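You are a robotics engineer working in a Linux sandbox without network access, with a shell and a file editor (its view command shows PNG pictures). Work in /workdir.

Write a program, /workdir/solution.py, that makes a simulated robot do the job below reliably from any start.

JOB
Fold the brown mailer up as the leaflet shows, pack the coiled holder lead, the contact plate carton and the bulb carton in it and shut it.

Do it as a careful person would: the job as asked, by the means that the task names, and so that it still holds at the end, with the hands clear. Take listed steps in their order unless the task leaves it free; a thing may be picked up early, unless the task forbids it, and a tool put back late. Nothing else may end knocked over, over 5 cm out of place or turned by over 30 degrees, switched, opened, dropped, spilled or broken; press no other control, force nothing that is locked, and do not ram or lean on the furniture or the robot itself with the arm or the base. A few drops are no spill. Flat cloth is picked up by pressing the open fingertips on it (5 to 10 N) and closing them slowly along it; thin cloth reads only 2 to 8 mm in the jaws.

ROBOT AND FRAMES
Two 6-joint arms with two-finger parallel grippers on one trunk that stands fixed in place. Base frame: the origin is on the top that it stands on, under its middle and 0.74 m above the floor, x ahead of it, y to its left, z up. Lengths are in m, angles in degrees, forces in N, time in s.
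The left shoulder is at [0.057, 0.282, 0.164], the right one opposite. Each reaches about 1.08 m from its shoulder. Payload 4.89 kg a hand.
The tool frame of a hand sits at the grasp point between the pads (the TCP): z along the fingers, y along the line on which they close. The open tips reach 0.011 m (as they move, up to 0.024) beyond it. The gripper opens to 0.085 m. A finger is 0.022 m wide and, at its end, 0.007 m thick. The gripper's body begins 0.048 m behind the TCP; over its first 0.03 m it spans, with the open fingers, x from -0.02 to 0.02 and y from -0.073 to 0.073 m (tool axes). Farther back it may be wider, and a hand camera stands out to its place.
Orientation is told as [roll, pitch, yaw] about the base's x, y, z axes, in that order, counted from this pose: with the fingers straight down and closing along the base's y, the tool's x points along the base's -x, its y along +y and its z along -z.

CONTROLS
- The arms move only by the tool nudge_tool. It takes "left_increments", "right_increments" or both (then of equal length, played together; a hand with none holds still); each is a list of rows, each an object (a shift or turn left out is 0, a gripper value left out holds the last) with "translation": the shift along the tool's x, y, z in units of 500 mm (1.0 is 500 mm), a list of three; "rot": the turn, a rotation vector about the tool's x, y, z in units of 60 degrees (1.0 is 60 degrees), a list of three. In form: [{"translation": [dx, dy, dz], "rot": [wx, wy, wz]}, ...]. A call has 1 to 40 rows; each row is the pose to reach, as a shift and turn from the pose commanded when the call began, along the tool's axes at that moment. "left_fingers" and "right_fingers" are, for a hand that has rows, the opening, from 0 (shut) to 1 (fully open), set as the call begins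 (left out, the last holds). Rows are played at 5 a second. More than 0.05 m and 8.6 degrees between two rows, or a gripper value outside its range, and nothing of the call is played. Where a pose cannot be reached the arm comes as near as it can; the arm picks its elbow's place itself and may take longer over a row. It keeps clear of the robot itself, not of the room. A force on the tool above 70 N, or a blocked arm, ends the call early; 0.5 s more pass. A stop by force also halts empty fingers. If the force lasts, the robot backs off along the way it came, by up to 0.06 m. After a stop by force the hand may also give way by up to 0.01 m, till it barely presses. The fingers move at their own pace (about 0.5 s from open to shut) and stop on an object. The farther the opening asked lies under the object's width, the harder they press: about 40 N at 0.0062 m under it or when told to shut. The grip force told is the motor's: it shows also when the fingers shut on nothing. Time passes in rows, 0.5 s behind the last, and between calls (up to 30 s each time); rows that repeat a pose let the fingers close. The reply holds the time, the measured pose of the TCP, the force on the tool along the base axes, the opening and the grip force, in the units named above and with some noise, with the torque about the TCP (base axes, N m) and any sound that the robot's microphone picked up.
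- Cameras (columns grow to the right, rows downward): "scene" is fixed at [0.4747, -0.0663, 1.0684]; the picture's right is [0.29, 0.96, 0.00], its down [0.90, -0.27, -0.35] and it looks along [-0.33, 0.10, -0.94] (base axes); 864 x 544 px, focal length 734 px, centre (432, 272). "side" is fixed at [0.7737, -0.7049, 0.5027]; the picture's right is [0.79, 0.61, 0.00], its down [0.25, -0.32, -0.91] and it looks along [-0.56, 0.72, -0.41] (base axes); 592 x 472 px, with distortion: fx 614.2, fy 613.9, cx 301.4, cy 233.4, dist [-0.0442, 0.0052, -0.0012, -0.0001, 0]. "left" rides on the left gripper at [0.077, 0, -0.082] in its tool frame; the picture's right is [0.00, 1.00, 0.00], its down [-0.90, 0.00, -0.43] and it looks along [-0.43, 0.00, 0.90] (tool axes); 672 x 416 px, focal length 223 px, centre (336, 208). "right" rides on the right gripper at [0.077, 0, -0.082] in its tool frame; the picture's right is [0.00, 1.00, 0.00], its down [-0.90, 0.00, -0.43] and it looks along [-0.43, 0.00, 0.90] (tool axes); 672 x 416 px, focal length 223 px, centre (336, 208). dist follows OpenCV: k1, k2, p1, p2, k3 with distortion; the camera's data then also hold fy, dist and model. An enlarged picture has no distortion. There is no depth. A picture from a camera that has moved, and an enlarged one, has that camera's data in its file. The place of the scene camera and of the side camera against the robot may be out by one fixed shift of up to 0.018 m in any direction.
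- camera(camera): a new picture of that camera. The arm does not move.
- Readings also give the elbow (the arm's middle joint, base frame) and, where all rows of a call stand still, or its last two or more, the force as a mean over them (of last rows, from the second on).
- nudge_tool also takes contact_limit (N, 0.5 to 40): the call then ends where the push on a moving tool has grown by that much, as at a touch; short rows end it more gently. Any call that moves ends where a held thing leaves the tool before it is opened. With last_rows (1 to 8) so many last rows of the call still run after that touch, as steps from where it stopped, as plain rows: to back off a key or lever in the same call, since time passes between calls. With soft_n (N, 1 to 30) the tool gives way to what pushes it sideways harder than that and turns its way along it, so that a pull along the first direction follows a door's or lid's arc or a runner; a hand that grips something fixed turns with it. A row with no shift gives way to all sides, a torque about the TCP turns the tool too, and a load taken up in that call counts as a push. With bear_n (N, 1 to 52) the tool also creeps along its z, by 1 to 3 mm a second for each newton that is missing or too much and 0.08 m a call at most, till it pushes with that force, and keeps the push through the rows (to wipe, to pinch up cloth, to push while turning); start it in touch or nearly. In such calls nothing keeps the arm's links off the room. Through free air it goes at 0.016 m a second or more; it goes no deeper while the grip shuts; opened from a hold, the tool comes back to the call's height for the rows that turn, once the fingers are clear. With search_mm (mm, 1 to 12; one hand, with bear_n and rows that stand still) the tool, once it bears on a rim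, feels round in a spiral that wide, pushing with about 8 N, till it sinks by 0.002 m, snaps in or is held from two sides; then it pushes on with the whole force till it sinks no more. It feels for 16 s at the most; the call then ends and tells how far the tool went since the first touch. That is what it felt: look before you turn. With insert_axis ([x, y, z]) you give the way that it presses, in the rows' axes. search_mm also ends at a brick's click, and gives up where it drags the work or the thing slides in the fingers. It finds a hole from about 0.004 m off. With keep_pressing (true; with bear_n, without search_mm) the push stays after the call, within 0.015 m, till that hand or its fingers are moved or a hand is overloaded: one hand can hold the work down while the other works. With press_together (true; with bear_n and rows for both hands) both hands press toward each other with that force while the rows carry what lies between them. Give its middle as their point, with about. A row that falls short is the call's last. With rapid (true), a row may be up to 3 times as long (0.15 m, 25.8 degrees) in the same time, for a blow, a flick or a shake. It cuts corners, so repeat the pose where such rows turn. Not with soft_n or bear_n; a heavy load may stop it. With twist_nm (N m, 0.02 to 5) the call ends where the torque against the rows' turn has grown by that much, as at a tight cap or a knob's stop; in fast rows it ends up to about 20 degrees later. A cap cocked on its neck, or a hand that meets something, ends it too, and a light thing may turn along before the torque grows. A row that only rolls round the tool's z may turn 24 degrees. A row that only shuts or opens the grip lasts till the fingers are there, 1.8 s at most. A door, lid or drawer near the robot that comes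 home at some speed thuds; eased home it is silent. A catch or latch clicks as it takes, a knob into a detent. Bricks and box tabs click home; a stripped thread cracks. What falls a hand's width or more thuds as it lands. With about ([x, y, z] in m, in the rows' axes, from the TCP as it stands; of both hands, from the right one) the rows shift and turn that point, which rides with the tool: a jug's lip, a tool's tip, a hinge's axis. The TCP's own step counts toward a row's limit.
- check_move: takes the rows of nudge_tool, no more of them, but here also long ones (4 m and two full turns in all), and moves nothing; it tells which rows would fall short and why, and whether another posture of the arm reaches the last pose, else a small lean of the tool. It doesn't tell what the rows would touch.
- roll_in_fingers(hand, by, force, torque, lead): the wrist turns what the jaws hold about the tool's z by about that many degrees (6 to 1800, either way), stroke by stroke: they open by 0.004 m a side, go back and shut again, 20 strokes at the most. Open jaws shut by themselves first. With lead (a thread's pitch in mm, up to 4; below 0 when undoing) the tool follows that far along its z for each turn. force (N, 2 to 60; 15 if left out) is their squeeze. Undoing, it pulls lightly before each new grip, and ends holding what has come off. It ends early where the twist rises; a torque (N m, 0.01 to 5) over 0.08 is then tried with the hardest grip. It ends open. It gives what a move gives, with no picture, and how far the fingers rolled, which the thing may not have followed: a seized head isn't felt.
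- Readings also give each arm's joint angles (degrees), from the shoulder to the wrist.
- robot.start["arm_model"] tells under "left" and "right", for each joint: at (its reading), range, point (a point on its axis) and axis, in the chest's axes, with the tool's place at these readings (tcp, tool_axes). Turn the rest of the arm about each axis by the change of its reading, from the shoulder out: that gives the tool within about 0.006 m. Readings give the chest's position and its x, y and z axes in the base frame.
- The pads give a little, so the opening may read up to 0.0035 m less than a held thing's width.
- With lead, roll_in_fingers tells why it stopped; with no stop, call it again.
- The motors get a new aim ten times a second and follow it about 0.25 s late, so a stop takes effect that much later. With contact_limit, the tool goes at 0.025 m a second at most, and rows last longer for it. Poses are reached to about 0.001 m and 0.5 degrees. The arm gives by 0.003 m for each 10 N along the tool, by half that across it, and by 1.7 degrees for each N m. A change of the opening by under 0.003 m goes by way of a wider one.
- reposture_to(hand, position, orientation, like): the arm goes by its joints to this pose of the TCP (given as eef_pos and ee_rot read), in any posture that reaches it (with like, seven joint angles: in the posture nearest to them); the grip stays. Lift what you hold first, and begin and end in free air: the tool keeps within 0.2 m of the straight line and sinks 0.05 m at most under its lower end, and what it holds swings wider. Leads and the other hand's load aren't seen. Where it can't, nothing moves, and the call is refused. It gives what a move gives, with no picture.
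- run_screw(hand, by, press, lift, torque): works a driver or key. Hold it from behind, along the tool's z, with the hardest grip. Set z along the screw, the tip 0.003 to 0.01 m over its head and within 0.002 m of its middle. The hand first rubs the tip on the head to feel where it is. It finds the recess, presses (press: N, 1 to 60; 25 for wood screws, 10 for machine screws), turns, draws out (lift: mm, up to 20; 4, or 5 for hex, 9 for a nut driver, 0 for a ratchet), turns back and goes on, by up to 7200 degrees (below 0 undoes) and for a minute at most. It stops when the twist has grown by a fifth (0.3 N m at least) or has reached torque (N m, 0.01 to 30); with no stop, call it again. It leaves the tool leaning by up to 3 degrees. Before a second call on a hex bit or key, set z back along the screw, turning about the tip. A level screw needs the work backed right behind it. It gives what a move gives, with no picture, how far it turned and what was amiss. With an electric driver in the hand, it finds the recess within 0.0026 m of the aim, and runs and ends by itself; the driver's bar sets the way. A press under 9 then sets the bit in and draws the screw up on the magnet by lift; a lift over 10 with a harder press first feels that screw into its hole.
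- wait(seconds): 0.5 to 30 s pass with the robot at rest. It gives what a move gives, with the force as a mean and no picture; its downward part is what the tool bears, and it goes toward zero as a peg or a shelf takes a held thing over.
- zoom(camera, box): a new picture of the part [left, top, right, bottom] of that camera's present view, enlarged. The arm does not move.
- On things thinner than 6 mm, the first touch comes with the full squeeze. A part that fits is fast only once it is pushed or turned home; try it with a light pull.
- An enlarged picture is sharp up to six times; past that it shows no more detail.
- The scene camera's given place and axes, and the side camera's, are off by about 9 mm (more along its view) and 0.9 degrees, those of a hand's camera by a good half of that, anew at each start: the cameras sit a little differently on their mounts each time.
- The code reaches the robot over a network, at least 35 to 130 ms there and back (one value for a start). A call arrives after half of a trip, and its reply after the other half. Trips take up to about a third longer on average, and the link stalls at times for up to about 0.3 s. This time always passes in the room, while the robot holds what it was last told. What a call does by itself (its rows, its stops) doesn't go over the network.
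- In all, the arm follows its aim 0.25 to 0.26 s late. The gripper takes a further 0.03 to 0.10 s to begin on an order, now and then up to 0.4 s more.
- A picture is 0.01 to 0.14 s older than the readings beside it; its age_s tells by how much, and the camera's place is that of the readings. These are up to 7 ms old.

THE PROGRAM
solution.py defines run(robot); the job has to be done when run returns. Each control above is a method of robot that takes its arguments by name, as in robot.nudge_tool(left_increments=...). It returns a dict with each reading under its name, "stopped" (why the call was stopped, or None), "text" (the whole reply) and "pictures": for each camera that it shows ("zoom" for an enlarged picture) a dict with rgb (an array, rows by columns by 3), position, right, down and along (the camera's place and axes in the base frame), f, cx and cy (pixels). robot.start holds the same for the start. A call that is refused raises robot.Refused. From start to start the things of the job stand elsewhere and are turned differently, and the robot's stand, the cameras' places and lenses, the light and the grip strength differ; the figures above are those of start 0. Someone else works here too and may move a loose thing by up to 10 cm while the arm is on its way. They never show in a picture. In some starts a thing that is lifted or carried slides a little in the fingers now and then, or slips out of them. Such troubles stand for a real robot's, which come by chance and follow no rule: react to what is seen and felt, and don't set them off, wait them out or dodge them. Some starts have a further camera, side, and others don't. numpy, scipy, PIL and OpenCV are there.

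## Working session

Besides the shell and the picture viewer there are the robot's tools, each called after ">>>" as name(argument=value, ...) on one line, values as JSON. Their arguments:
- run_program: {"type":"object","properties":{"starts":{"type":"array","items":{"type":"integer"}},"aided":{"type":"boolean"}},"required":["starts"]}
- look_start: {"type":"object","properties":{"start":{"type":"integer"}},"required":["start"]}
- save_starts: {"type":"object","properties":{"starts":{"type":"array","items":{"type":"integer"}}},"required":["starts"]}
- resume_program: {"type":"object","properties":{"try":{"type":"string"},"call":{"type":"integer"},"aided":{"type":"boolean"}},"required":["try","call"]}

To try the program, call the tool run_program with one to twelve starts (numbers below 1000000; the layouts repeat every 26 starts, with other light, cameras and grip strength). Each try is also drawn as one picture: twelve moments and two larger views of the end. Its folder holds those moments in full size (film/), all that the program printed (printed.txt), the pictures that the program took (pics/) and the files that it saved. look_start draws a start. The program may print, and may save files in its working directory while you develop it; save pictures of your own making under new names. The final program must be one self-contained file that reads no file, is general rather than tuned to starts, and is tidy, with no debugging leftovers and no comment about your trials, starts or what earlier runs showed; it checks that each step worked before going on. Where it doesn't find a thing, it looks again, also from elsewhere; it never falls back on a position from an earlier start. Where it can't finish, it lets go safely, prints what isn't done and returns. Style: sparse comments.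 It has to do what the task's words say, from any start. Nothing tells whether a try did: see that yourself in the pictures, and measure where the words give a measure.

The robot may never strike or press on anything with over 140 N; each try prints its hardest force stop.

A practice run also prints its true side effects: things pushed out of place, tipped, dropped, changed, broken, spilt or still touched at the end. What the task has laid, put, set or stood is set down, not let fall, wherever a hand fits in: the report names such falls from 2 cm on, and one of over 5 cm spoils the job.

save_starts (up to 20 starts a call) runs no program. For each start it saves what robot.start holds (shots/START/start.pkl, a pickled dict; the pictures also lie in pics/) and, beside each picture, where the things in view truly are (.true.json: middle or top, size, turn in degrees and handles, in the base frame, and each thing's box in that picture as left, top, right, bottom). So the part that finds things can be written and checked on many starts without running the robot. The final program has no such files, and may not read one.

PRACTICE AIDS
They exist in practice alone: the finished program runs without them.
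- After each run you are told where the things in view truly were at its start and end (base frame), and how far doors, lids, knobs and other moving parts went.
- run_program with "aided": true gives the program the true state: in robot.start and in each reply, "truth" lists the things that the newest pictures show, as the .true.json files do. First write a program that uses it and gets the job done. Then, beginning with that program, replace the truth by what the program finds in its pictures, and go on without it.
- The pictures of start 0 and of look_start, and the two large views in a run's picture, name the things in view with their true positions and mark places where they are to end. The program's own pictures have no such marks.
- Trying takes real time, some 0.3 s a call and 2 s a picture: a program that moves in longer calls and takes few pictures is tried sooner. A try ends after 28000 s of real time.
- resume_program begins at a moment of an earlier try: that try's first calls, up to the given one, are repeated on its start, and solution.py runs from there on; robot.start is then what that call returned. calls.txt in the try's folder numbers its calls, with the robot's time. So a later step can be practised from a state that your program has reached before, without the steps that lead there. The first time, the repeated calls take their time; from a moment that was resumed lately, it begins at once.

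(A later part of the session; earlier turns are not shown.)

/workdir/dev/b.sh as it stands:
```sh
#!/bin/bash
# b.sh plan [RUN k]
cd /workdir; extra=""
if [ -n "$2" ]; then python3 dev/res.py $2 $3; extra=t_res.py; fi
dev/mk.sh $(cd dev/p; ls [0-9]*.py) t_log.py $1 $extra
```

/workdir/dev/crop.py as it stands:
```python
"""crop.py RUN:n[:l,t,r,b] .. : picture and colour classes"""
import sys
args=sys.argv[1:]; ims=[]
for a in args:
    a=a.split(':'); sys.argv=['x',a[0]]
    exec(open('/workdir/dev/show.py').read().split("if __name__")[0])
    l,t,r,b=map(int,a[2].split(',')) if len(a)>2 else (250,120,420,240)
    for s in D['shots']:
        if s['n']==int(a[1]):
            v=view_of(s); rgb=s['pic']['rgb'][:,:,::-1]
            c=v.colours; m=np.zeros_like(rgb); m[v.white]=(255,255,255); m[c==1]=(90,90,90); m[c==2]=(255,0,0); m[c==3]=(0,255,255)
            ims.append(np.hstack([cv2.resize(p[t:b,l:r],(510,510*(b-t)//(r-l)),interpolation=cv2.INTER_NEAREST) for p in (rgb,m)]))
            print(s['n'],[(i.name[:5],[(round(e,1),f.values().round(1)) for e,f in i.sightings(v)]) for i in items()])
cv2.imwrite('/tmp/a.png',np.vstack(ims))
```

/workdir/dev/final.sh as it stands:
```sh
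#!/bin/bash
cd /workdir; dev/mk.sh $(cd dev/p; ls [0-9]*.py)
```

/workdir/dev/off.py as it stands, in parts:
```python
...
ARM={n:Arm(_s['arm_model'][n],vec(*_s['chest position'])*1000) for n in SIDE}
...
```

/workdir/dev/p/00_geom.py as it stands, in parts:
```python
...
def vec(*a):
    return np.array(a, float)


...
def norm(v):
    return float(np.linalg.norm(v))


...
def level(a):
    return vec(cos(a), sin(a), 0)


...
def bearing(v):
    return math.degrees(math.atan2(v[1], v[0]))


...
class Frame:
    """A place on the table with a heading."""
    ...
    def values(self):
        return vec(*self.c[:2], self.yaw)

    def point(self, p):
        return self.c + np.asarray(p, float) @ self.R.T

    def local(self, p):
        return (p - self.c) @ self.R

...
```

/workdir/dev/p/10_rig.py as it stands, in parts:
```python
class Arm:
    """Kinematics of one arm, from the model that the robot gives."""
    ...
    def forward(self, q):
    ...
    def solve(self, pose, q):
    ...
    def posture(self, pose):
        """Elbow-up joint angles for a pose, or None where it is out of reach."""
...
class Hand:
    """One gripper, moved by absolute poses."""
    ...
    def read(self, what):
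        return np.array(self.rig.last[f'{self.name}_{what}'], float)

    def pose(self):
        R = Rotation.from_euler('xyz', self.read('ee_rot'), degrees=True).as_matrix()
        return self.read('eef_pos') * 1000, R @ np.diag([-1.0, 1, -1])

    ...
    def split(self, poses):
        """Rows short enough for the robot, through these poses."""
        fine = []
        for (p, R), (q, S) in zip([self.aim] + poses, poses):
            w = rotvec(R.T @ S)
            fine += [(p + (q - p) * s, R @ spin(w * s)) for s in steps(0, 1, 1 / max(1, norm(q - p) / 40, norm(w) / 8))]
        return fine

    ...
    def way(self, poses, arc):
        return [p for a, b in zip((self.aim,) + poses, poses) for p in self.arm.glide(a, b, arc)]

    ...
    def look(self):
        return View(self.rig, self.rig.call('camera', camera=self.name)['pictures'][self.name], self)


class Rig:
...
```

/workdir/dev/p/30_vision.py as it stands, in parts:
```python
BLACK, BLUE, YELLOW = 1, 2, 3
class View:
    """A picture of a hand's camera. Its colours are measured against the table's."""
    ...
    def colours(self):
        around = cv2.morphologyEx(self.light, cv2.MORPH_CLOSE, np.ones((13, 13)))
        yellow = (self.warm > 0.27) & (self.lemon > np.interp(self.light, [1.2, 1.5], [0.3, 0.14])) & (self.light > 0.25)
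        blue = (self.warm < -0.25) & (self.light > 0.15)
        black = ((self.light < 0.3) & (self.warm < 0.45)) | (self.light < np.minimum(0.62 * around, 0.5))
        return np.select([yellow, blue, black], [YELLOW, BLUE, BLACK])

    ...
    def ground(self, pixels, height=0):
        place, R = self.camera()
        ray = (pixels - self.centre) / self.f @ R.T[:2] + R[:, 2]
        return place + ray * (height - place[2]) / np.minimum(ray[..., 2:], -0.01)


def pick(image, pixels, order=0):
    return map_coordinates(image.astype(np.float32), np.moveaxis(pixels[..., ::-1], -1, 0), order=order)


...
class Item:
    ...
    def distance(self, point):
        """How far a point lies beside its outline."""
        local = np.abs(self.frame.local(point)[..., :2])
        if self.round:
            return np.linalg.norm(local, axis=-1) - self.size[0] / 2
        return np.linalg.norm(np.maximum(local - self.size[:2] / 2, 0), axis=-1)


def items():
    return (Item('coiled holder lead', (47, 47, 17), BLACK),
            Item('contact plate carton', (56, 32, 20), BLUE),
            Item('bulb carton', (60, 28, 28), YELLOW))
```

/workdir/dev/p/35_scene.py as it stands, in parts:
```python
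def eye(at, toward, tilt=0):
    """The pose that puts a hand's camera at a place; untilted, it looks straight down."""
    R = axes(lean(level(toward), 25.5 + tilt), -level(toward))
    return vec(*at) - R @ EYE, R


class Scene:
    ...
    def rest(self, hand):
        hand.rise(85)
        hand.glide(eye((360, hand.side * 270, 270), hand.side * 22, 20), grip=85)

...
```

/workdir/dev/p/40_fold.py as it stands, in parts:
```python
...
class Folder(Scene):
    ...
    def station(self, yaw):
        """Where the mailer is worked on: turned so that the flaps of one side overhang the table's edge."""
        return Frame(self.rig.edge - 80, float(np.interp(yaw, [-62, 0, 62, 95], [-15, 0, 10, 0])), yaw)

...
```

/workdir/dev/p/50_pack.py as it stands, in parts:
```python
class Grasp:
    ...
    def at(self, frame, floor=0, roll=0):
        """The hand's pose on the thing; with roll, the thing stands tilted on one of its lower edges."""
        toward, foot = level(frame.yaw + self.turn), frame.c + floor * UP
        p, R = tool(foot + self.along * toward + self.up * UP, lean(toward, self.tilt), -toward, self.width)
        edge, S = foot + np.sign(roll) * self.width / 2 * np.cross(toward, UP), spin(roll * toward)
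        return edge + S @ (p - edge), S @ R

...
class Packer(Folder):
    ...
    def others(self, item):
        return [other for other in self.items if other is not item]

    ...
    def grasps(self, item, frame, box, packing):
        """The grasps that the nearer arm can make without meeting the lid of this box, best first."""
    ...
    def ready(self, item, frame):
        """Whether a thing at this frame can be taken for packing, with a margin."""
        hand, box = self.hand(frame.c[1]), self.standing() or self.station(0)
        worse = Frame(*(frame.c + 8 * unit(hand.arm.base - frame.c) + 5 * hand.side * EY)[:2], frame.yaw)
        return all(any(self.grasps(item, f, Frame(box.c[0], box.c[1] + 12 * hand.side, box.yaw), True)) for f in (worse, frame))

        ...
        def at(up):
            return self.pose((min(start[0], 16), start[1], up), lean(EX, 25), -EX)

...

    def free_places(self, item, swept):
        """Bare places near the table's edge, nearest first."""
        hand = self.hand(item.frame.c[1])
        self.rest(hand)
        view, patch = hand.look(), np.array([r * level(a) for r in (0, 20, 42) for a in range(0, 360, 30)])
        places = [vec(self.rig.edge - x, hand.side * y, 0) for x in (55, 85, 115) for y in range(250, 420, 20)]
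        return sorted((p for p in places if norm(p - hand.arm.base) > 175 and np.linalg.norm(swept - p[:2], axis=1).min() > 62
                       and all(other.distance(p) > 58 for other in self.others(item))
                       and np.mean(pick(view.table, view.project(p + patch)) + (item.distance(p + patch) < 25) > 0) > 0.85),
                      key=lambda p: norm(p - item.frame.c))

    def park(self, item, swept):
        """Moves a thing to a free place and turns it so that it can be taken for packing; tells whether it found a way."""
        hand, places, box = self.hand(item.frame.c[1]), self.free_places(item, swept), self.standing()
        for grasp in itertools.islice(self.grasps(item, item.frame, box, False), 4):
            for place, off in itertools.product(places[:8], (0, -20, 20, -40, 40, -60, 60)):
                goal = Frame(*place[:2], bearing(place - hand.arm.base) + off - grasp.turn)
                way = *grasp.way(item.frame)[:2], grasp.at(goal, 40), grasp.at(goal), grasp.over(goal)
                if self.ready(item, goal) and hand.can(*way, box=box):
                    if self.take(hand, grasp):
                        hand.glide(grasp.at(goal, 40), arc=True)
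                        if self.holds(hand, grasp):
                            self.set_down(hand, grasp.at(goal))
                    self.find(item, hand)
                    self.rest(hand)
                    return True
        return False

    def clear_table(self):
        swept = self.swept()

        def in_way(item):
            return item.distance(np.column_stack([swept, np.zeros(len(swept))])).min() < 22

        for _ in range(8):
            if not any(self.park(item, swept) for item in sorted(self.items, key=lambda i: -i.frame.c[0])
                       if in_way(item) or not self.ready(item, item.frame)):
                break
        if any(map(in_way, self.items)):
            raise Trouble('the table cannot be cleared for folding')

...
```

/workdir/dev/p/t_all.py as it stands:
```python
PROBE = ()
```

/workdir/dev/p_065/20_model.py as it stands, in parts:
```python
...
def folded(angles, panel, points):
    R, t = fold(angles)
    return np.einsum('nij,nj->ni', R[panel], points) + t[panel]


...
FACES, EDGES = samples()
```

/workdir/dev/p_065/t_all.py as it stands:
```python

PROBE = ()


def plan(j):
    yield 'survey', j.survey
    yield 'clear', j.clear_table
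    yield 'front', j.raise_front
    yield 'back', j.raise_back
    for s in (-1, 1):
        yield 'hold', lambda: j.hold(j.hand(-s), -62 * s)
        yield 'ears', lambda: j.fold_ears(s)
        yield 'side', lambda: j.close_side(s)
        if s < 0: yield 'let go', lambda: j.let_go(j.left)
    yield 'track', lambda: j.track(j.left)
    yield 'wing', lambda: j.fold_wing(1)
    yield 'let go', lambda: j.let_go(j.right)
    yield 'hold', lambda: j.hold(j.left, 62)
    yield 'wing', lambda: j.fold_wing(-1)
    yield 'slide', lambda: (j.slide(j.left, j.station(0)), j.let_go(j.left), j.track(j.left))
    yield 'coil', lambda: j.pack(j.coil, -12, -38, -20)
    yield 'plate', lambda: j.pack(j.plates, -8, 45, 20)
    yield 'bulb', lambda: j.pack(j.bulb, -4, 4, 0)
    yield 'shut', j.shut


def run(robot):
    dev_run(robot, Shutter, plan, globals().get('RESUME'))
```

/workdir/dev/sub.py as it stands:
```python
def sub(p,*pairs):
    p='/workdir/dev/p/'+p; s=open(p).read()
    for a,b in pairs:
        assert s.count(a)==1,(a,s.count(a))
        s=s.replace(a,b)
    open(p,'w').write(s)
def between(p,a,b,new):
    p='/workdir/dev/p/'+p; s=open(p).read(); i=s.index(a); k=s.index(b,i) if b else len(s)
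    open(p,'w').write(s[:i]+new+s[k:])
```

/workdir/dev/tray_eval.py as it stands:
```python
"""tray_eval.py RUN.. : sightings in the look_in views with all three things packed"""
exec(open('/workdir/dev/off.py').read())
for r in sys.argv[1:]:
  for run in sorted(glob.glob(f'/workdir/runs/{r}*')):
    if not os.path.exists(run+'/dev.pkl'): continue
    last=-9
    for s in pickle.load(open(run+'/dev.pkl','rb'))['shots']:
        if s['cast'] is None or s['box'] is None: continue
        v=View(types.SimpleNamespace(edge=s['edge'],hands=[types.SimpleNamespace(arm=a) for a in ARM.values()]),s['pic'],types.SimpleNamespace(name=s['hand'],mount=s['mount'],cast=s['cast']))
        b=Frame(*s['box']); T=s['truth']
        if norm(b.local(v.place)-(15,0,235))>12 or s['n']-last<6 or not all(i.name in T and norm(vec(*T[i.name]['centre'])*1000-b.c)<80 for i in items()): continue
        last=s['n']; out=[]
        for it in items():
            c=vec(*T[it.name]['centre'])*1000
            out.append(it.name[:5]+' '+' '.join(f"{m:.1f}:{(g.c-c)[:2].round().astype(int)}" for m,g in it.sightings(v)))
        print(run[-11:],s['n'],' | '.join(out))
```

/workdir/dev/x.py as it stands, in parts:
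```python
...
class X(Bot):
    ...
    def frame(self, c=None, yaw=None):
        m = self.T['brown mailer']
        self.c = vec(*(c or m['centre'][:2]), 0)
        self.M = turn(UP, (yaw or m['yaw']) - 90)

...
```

View /tmp/a.png

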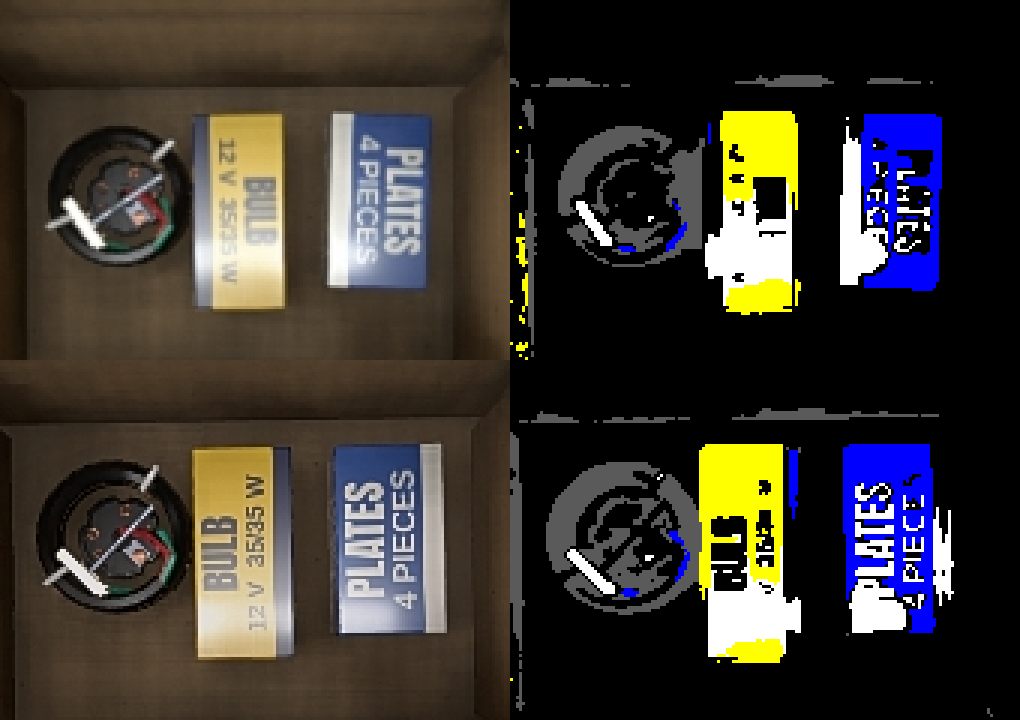

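```bash
cd /workdir; cat > /tmp/w.py <<'E'
exec(open('/workdir/dev/off.py').read())
for run in sorted(glob.glob('/workdir/runs/07[246]*')):
    last=-99
    for s in pickle.load(open(run+'/dev.pkl','rb'))['shots']:
        if s['cast'] is None or s['box'] is None: continue
        b=Frame(*s['box']); T=s['truth']; t=T.get('coiled holder lead')
        if norm(b.local(vec(*s['pic']['position'])*1000)-(15,0,235))>12 or s['n']-last<100 or not t or norm(vec(*t['centre'])*1000-b.c)>80: continue
        v=View(types.SimpleNamespace(edge=s['edge'],hands=[types.SimpleNamespace(arm=a) for a in ARM.values()]),s['pic'],types.SimpleNamespace(name=s['hand'],mount=s['mount'],cast=s['cast']))
        last=s['n']; c=vec(*t['centre'])*1000
        g=v.ground(np.dstack(np.indices(v.warm.shape)[::-1]),15); d=np.linalg.norm((g-c)[...,:2],axis=-1); L=b.local(g)
        blk=v.colours==BLACK
        ring=blk&(d<24)&(d>15); rest=blk&(d>28)&(abs(L[...,0])<52)&(abs(L[...,1])<80)
        q=lambda m:(m.sum(),np.percentile(v.warm[m],[10,50,90]).round(2),np.percentile(v.light[m],[10,50,90]).round(2)) if m.any() else 0
        print(run[-9:],*q(ring),'|',*(q(rest) or [0]))
E
python3 /tmp/w.py
```

```text
2_start14 524 [0.06 0.34 0.52] [0.12 0.22 0.42] | 300 [0.68 0.92 1.11] [0.2  0.24 0.35]
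2_start16 772 [0.01 0.25 0.55] [0.11 0.18 0.35] | 575 [0.61 0.88 1.09] [0.18 0.22 0.29]
2_start17 622 [0.1  0.32 0.51] [0.13 0.19 0.33] | 484 [0.34 0.92 1.13] [0.2  0.24 0.33]
2_start19 665 [0.02 0.27 0.51] [0.1  0.17 0.41] | 645 [0.26 0.83 1.  ] [0.19 0.25 0.33]
2_start20 672 [0.07 0.26 0.45] [0.12 0.19 0.33] | 535 [0.17 0.7  0.97] [0.2  0.25 0.32]
2_start21 650 [0.02 0.29 0.49] [0.11 0.21 0.35] | 571 [0.6  0.84 1.01] [0.19 0.24 0.31]
4_start16 802 [0.02 0.27 0.55] [0.12 0.2  0.36] | 555 [0.53 0.9  1.11] [0.18 0.22 0.29]
4_start18 718 [0.05 0.3  0.59] [0.11 0.19 0.36] | 621 [0.63 0.9  1.04] [0.21 0.24 0.33]
4_start22 623 [0.05 0.32 0.55] [0.1  0.21 0.38] | 594 [0.6  0.91 1.06] [0.19 0.23 0.29]
4_start24 810 [0.05 0.29 0.52] [0.12 0.18 0.32] | 413 [0.61 0.89 1.12] [0.19 0.23 0.32]
4_start25 684 [0.06 0.28 0.54] [0.14 0.19 0.33] | 420 [0.59 0.81 0.99] [0.21 0.28 0.34]
4_start33 505 [0.08 0.33 0.53] [0.12 0.23 0.39] | 488 [0.6  0.81 0.97] [0.22 0.27 0.36]
start1040 664 [0.02 0.25 0.51] [0.09 0.14 0.32] | 709 [0.36 0.8  1.  ] [0.18 0.24 0.3 ]
start2081 613 [0.03 0.25 0.49] [0.11 0.18 0.34] | 582 [0.36 0.79 0.97] [0.21 0.25 0.37]
start3122 743 [0.07 0.34 0.65] [0.12 0.22 0.36] | 398 [0.66 0.9  1.13] [0.2  0.23 0.32]
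start4163 680 [0.06 0.27 0.48] [0.13 0.21 0.35] | 586 [0.62 0.91 1.01] [0.21 0.26 0.31]
start5204 735 [0.04 0.25 0.49] [0.11 0.18 0.38] | 535 [0.53 0.89 1.1 ] [0.19 0.22 0.3 ]
start6245 628 [0.07 0.3  0.5 ] [0.13 0.22 0.4 ] | 520 [0.23 0.81 1.03] [0.21 0.28 0.37]
start7286 555 [0.05 0.3  0.48] [0.15 0.24 0.37] | 318 [0.58 0.88 1.09] [0.21 0.25 0.34]
start8327 459 [0.07 0.31 0.51] [0.11 0.22 0.37] | 408 [0.44 0.76 0.88] [0.21 0.27 0.32]
```

```bash
cd /workdir; python3 dev/items_eval.py 074 076 > /tmp/b1.txt & 
sleep 3; python3 - <<'E'
exec(open('dev/sub.py').read())
sub('30_vision.py', ("black = ((self.light < 0.3) & (self.warm < 0.45)) | (self.light < np.minimum(0.62 * around, 0.5))",
 "black = (self.light < np.clip(0.62 * around, 0.3, 0.5)) & (self.warm < 0.52)"))
E
python3 dev/items_eval.py 074 076 > /tmp/b2.txt; wait; for f in /tmp/b1.txt /tmp/b2.txt; do awk '{print $3,$4}' $f | grep -E "MISS|EXTRA|FALSE" | sort | uniq -c | tr '\n' ';'; echo; tail -3 $f; done; python3 dev/tray_eval.py 072 074 076 | cut -d'|' -f1 | awk '{$3=""; printf "%s; ", $0}'
```

```text
     19 bulb EXTRA;     15 bulb MISS;     25 coile EXTRA;     45 coile MISS;     16 conta EXTRA;     18 conta MISS;
contact plate carton 576 [1.57 0.92 1.82] [11.84 68.77  5.91]
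bulb carton 585 [2.53 2.32 2.46] [11.91 55.07  5.93]
coiled holder lead 433 [1.32 0.   1.53] [11.93  0.    5.99]
     22 bulb EXTRA;     15 bulb MISS;     29 coile EXTRA;     29 coile MISS;     16 conta EXTRA;     18 conta MISS;
contact plate carton 576 [1.57 0.92 1.82] [11.84 68.77  5.91]
bulb carton 585 [2.53 2.32 2.46] [11.91 55.07  5.93]
coiled holder lead 487 [1.35 0.   1.53] [11.93  0.    5.99]
072_start14 399  2.4:[1 1]; 072_start16 352  2.2:[-1 1]; 072_start17 371  0.4:[ 2 -1]; 072_start19 341  1.9:[2 2]; 072_start20 389  0.4:[-1 -2]; 072_start21 332  0.7:[1 0]; 074_start16 375  1.3:[0 1]; 074_start16 382  1.2:[0 2]; 074_start16 402  1.0:[-1 1]; 074_start18 380  1.6:[-1 0]; 074_start18 387  1.6:[-1 1]; 074_start22 350  0.9:[1 0]; 074_start22 357  1.1:[1 0]; 074_start22 377  1.1:[1 0]; 074_start24 364  1.3:[-1 1]; 074_start24 371  1.1:[0 1]; 074_start25 360  1.5:[1 0]; 074_start25 367  1.2:[1 0]; 074_start33 371  1.4:[1 2]; 074_start33 378  1.4:[1 2]; 6_start1040 445  0.9:[1 2]; 6_start1040 452  0.8:[1 1]; 6_start2081 383  0.8:[ 1 -1]; 6_start2081 390  0.7:[ 1 -1]; 6_start3122 328  1.2:[1 0]; 6_start3122 335  1.3:[1 0]; 6_start5204 418  2.3:[0 2]; 6_start5204 425  2.6:[0 2]; 6_start6245 329  0.6:[ 0 -1]; 6_start6245 336  0.6:[ 1 -1]; 6_start7286 359  1.1:[0 1]; 6_start7286 366  1.1:[0 1]; 6_start8327 369  1.5:[1 2]; 6_start8327 376  1.5:[1 2]; 6_start8327 400  1.7:[2 3]; 
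```

```bash
cd /workdir; cat > dev/park_sim.py <<'E'
"""park_sim.py N [layouts]: kinematic dry run of clear_table over the layouts, N random shifts each"""
import pickle,glob,sys,os,types,time
for f in sorted(glob.glob('/workdir/dev/p/[0-9]*.py')): exec(compile(open(f).read(),f,'exec'))
L={}
for run in sorted(glob.glob('/workdir/runs/0[67]*')):
    if int(run.split('/')[-1][:3])>=65 and os.path.exists(run+'/dev.pkl'):
        S=pickle.load(open(run+'/dev.pkl','rb'))['states']
        if 1 in S and not S[1]['angles'] and S[1]['items'][0]: L[int(run.split('start')[1])%26]=S[1]
class Robot:
    Refused=KeyError
    def __init__(s,n): s.start=pickle.load(open(f'/workdir/shots/{n}/start.pkl','rb'))
    def check_move(s,**k): return {'text':''}
class V:
    table=np.ones((3,3))
    def project(s,p): return np.ones(p.shape[:-1]+(2,))
Hand.look=lambda s:V(); Hand.move=lambda s,*p,**k:setattr(s,'aim',p[-1]); Hand.rise=lambda s,h:None
class Sim(Job):
    parks=0
    def take(s,hand,g): s.g=g; s.parks+=1; return True
    def holds(s,h,g): return True
    def set_down(s,hand,pose):
        g=s.g; yaw=bearing(-pose[1][:,0])-g.turn; p=g.at(Frame(0,0,yaw))[0]; g.item.frame=Frame(*(pose[0]-p)[:2],yaw)
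    def find(s,i,h): pass
N=int(sys.argv[1]); bad=0; tot=0; parks=0; t0=time.time()
for n in ([int(a) for a in sys.argv[2].split(',')] if len(sys.argv)>2 else sorted(L)):
    s=L[n]; rng=np.random.default_rng(n)
    for k in range(N+1):
        j=Sim(Robot(n)); j.box=Frame(*s['box']); j.rig.edge=s['edge']
        for h in j.hands: j.rest(h)
        for i,f in zip(j.items,s['items']): i.frame=Frame(*(np.array(f)+rng.normal(0,2,3)))
        if k:
            it=j.items[rng.choice([0,1,1,2,2])]; f0=it.frame; B=j.box.point(folded({},*FACES))
            for _ in range(200):
                it.frame=Frame(*(f0.c+rng.uniform(30,100)*level(rng.uniform(0,360)))[:2],f0.yaw+rng.uniform(-30,30)); c=it.frame.c; C=it.frame.point(it.corners)
                if it.distance(B).min()>8 and all(o.distance(C).min()>12 for o in j.others(it)) and C[:,0].max()<s['edge']-10 and c[0]>-60 and abs(c[1])<440 and norm(c)>85 and all(norm(c-h.arm.base)>125 for h in j.hands): break
            else: it.frame=f0
        start=[i.frame.values().round().astype(int).tolist() for i in j.items]; why=''
        try:
            j.clear_table()
            if os.environ.get('TWICE'):
                j.box=j.station(95); j.angles={'front':87}; j.clear_table()
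        except Trouble as e: why='IN WAY'
        j.box=j.station(0); j.angles={'back':83}
        left=[i.name[:5] for i in j.items if not any(j.grasps(i,i.frame,j.box,True))]
        tot+=1; parks+=j.parks
        if why or left: bad+=1; print(n,k,'edge',round(s['edge']),why,left,start,'->',[i.frame.values()[:2].round().astype(int).tolist() for i in j.items[1:]],j.parks,flush=True)
print('bad',bad,'of',tot,'parks',parks,'layouts',len(L),'time',round(time.time()-t0))
E
timeout 570 python3 dev/park_sim.py 1 2>&1 | tail -20
```

```text
3 0 edge 300  ['conta'] [[25, -201, 1], [15, 271, 16], [181, 363, 48]] -> [[15, 271], [216, 330]] 2
3 1 edge 300  ['conta'] [[28, -195, -1], [16, 271, 15], [234, 365, 77]] -> [[16, 271], [246, 370]] 2
bad 2 of 52 parks 115 layouts 26 time 45
```

```bash
cd /workdir; export OMP_NUM_THREADS=1 OPENBLAS_NUM_THREADS=1; (timeout 560 python3 dev/park_sim.py 10 > /tmp/p0.txt 2>&1 &) ; sleep 4; python3 - <<'E'
exec(open('dev/sub.py').read())
between('50_pack.py', "    def free_places(self, item, swept):", "    def park(", '''    def free_places(self, item, swept):
        """Bare places near the table's edge: nearest first, of those that leave room for another thing."""
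        hand = self.hand(item.frame.c[1])
        self.rest(hand)
        view, patch = hand.look(), np.array([r * level(a) for r in (0, 20, 42) for a in range(0, 360, 30)])
        places = [vec(self.rig.edge - x, hand.side * y, 0) for x in (55, 85, 115) for y in range(250, 420, 20)]
        places = [p for p in places if norm(p - hand.arm.base) > 175 and np.linalg.norm(swept - p[:2], axis=1).min() > 62
                  and np.mean(pick(view.table, view.project(p + patch))
                              + np.any([thing.distance(p + patch) < 25 for thing in self.items], axis=0) > 0) > 0.85]
        return sorted((p for p in places if all(other.distance(p) > 58 for other in self.others(item))),
                      key=lambda p: (-min(3, sum(norm(q - p) > 85 for q in places)), norm(p - item.frame.c)))

''')
sub('50_pack.py', ("""            if not any(self.park(item, swept) for item in sorted(self.items, key=lambda i: -i.frame.c[0])
                       if in_way(item) or not self.ready(item, item.frame)):
                break
""", """            todo = [item for item in sorted(self.items, key=lambda i: -i.frame.c[0])
                    if in_way(item) or not self.ready(item, item.frame)]
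            neighbours = [other for item in todo for other in self.others(item)
                          if other not in todo and other.frame.c[1] * item.frame.c[1] > 0]
            if not any(self.park(item, swept) for item in todo + neighbours):
                break
"""))
E
timeout 560 python3 dev/park_sim.py 10 > /tmp/p1.txt 2>&1; sleep 15; cat /tmp/p0.txt | cut -c1-150 | tail -22; echo; cat /tmp/p1.txt | cut -c1-150 | tail -22
```

```text
3 0 edge 300  ['conta'] [[25, -201, 1], [15, 271, 16], [181, 363, 48]] -> [[15, 271], [216, 330]] 2
3 1 edge 300  ['conta'] [[28, -195, -1], [16, 271, 15], [234, 365, 77]] -> [[16, 271], [246, 370]] 2
3 4 edge 300  ['conta'] [[23, -196, 2], [-28, 232, 0], [186, 363, 48]] -> [[-28, 232], [216, 330]] 2
3 5 edge 300  ['conta'] [[22, -199, 0], [14, 273, 13], [254, 351, 69]] -> [[14, 273], [246, 350]] 2
3 7 edge 300  ['conta'] [[23, -194, 1], [15, 270, 15], [233, 406, 47]] -> [[15, 270], [246, 390]] 2
3 9 edge 300  ['conta'] [[17, -194, 2], [-2, 215, -10], [185, 365, 54]] -> [[-2, 215], [216, 330]] 2
3 10 edge 300  ['conta'] [[23, -197, -1], [-9, 312, -2], [186, 368, 49]] -> [[-9, 312], [216, 330]] 2
18 3 edge 300  ['conta'] [[53, -286, 1], [27, 289, 67], [219, 340, 64]] -> [[27, 289], [214, 330]] 1
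bad 8 of 286 parks 619 layouts 26 time 254

bad 0 of 286 parks 627 layouts 26 time 275
```

```bash
cd /workdir; grep -H WALL runs/07[246]*/log.txt | sed 's/runs.//; s/.log.txt: *//' | cut -c1-100; python3 - <<'E'
exec(open('/workdir/dev/off.py').read())
for n in range(26):
    st=pickle.load(open(f'/workdir/shots/{n}/start.pkl','rb'))
    class R: start=st
    rig=Rig(R); h=rig.left; q=h.read('joint angles')[Arm.USED]; y0=h.arm.forward(q)[2][3][1]; worst=0
    for p in h.split(h.way((eye((360,270,270),22,20),),False)):
        q=h.arm.solve(p,q); worst=max(worst,h.arm.forward(q)[2][3][1])
    if worst>480: print(n,h.aim[0].round(),round(y0),round(worst),end='; ')
E
```

```text
072_start17[1] WALL elbow 433 fore 514 look_round/rest/glide
072_start20[1] WALL elbow 416 fore 513 look_round/rest/glide
074_start18[1] WALL elbow 416 fore 502 look_round/rest/glide
074_start18[34] WALL elbow 382 fore 504 park/set_down/leave
074_start18[36] WALL elbow 416 fore 500 park/rest/glide
074_start33[1] WALL elbow 416 fore 547 look_round/rest/glide
076_start1040[156] WALL elbow 419 fore 499 park/set_down/leave
076_start4163[1] WALL elbow 416 fore 538 look_round/rest/glide
076_start8327[1] WALL elbow 416 fore 567 look_round/rest/glide
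3 [314. 465. 320.] 495 506; 6 [588. 422. 240.] 519 515; 7 [371. 421. 233.] 492 493; 8 [606. 402. 328.] 505 501; 11 [608. 377. 233.] 485 483; 12 [592. 383. 313.] 490 488; 17 [656. 416. 240.] 518 514; 18 [333. 451. 310.] 496 503; 20 [481. 434. 280.] 517 513; 21 [510. 399. 234.] 496 493; 23 [556. 479. 283.] 559 553; 25 [380. 413. 245.] 489 490; 
```

```bash
cd /workdir; python3 - <<'E'
exec(open('/workdir/dev/off.py').read())
st=pickle.load(open(f'/workdir/shots/0/start.pkl','rb'))
class R: start=st
rig=Rig(R); h=rig.left; R0=h.aim[1]
print(open('/workdir/runs/076_start8327/calls.txt').read()[:400])
P=np.array([pickle.load(open(f'/workdir/shots/{n}/start.pkl','rb'))['left_eef_pos'] for n in range(26)]); print(P.min(0),P.max(0))
P=np.array([pickle.load(open(f'/workdir/shots/{n}/start.pkl','rb'))['right_eef_pos'] for n in range(26)]); print(P.min(0),P.max(0))
print({tuple(pickle.load(open(f'/workdir/shots/{n}/start.pkl','rb'))['left_ee_rot']) for n in range(26)})
for x in (310,400,500,660):
  for y in (420,480,520):
    out=[]
    for pre in (0,1):
        h.aim=vec(x,y,280),R0; q=h.arm.posture(h.aim); P=h.arm.forward(q)[2]; y0=P[2:5,1]; worst=y0
        goal=(eye((360,270,270),22,20),)
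        for p in h.split(h.way(((vec(x,330,280),R0),)*pre+goal,False)):
            q=h.arm.solve(p,q); worst=np.maximum(worst,h.arm.forward(q)[2][2:5,1])
        out.append((worst-y0).round())
    print(x,y,y0.round(),*out)
E
```

```text
1 3.4 s nudge_tool
2 6.8 s nudge_tool
3 6.8 s camera
4 8.9 s nudge_tool
5 9.0 s camera
6 12.4 s nudge_tool
7 12.4 s camera
8 17.2 s nudge_tool
9 17.3 s camera
10 20.7 s nudge_tool
11 21.4 s nudge_tool
12 21.5 s camera
13 23.6 s nudge_tool
14 23.6 s camera
15 27.0 s nudge_tool
16 27.1 s camera
17 31.9 s nudge_tool
18 31.9 s camera
19 35.3 s nudge_tool
20 39.8 s nudge_tool
21 39.8 s camera
22 39.9 s
[0.31 0.13 0.23] [0.66 0.48 0.34]
[ 0.38 -0.35  0.23] [0.66 0.06 0.34]
{(0.0, 0.0, 0.1), (0.0, 0.0, 0.0), (0.0, -0.1, 0.0), (0.1, -0.1, 0.0)}
310 420 [265. 474. 366.] [152.  15.   5.] [152.   0.   0.]
310 480 [224. 499. 409.] [193.  12.   0.] [193.   0.   0.]
310 520 [213. 520. 442.] [203.   7.   0.] [203.   0.   0.]
400 420 [343. 497. 381.] [73.  0.  0.] [73.  0.  0.]
400 480 [321. 532. 426.] [96.  0.  0.] [96.  0.  0.]
400 520 [313. 557. 458.] [103.   0.   0.] [103.   0.   0.]
500 420 [393. 510. 389.] [24.  0.  0.] [24.  0.  0.]
500 480 [386. 552. 437.] [30.  0.  0.] [30.  0.  0.]
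500 520 [386. 580. 470.] [30.  0.  0.] [30.  0.  0.]
660 420 [435. 521. 398.] [0. 0. 0.] [0. 0. 0.]
660 480 [445. 569. 448.] [0. 0. 0.] [0. 0. 0.]
660 520 [453. 600. 482.] [0. 0. 0.] [0. 0. 0.]
```

```bash
cd /workdir; dev/final.sh; python3 dev/lint.py; dev/b.sh t_all.py
```

```text
built
never read: ['run']
undefined: []
1418 lines; over 130: [] over 120: 17
built
```

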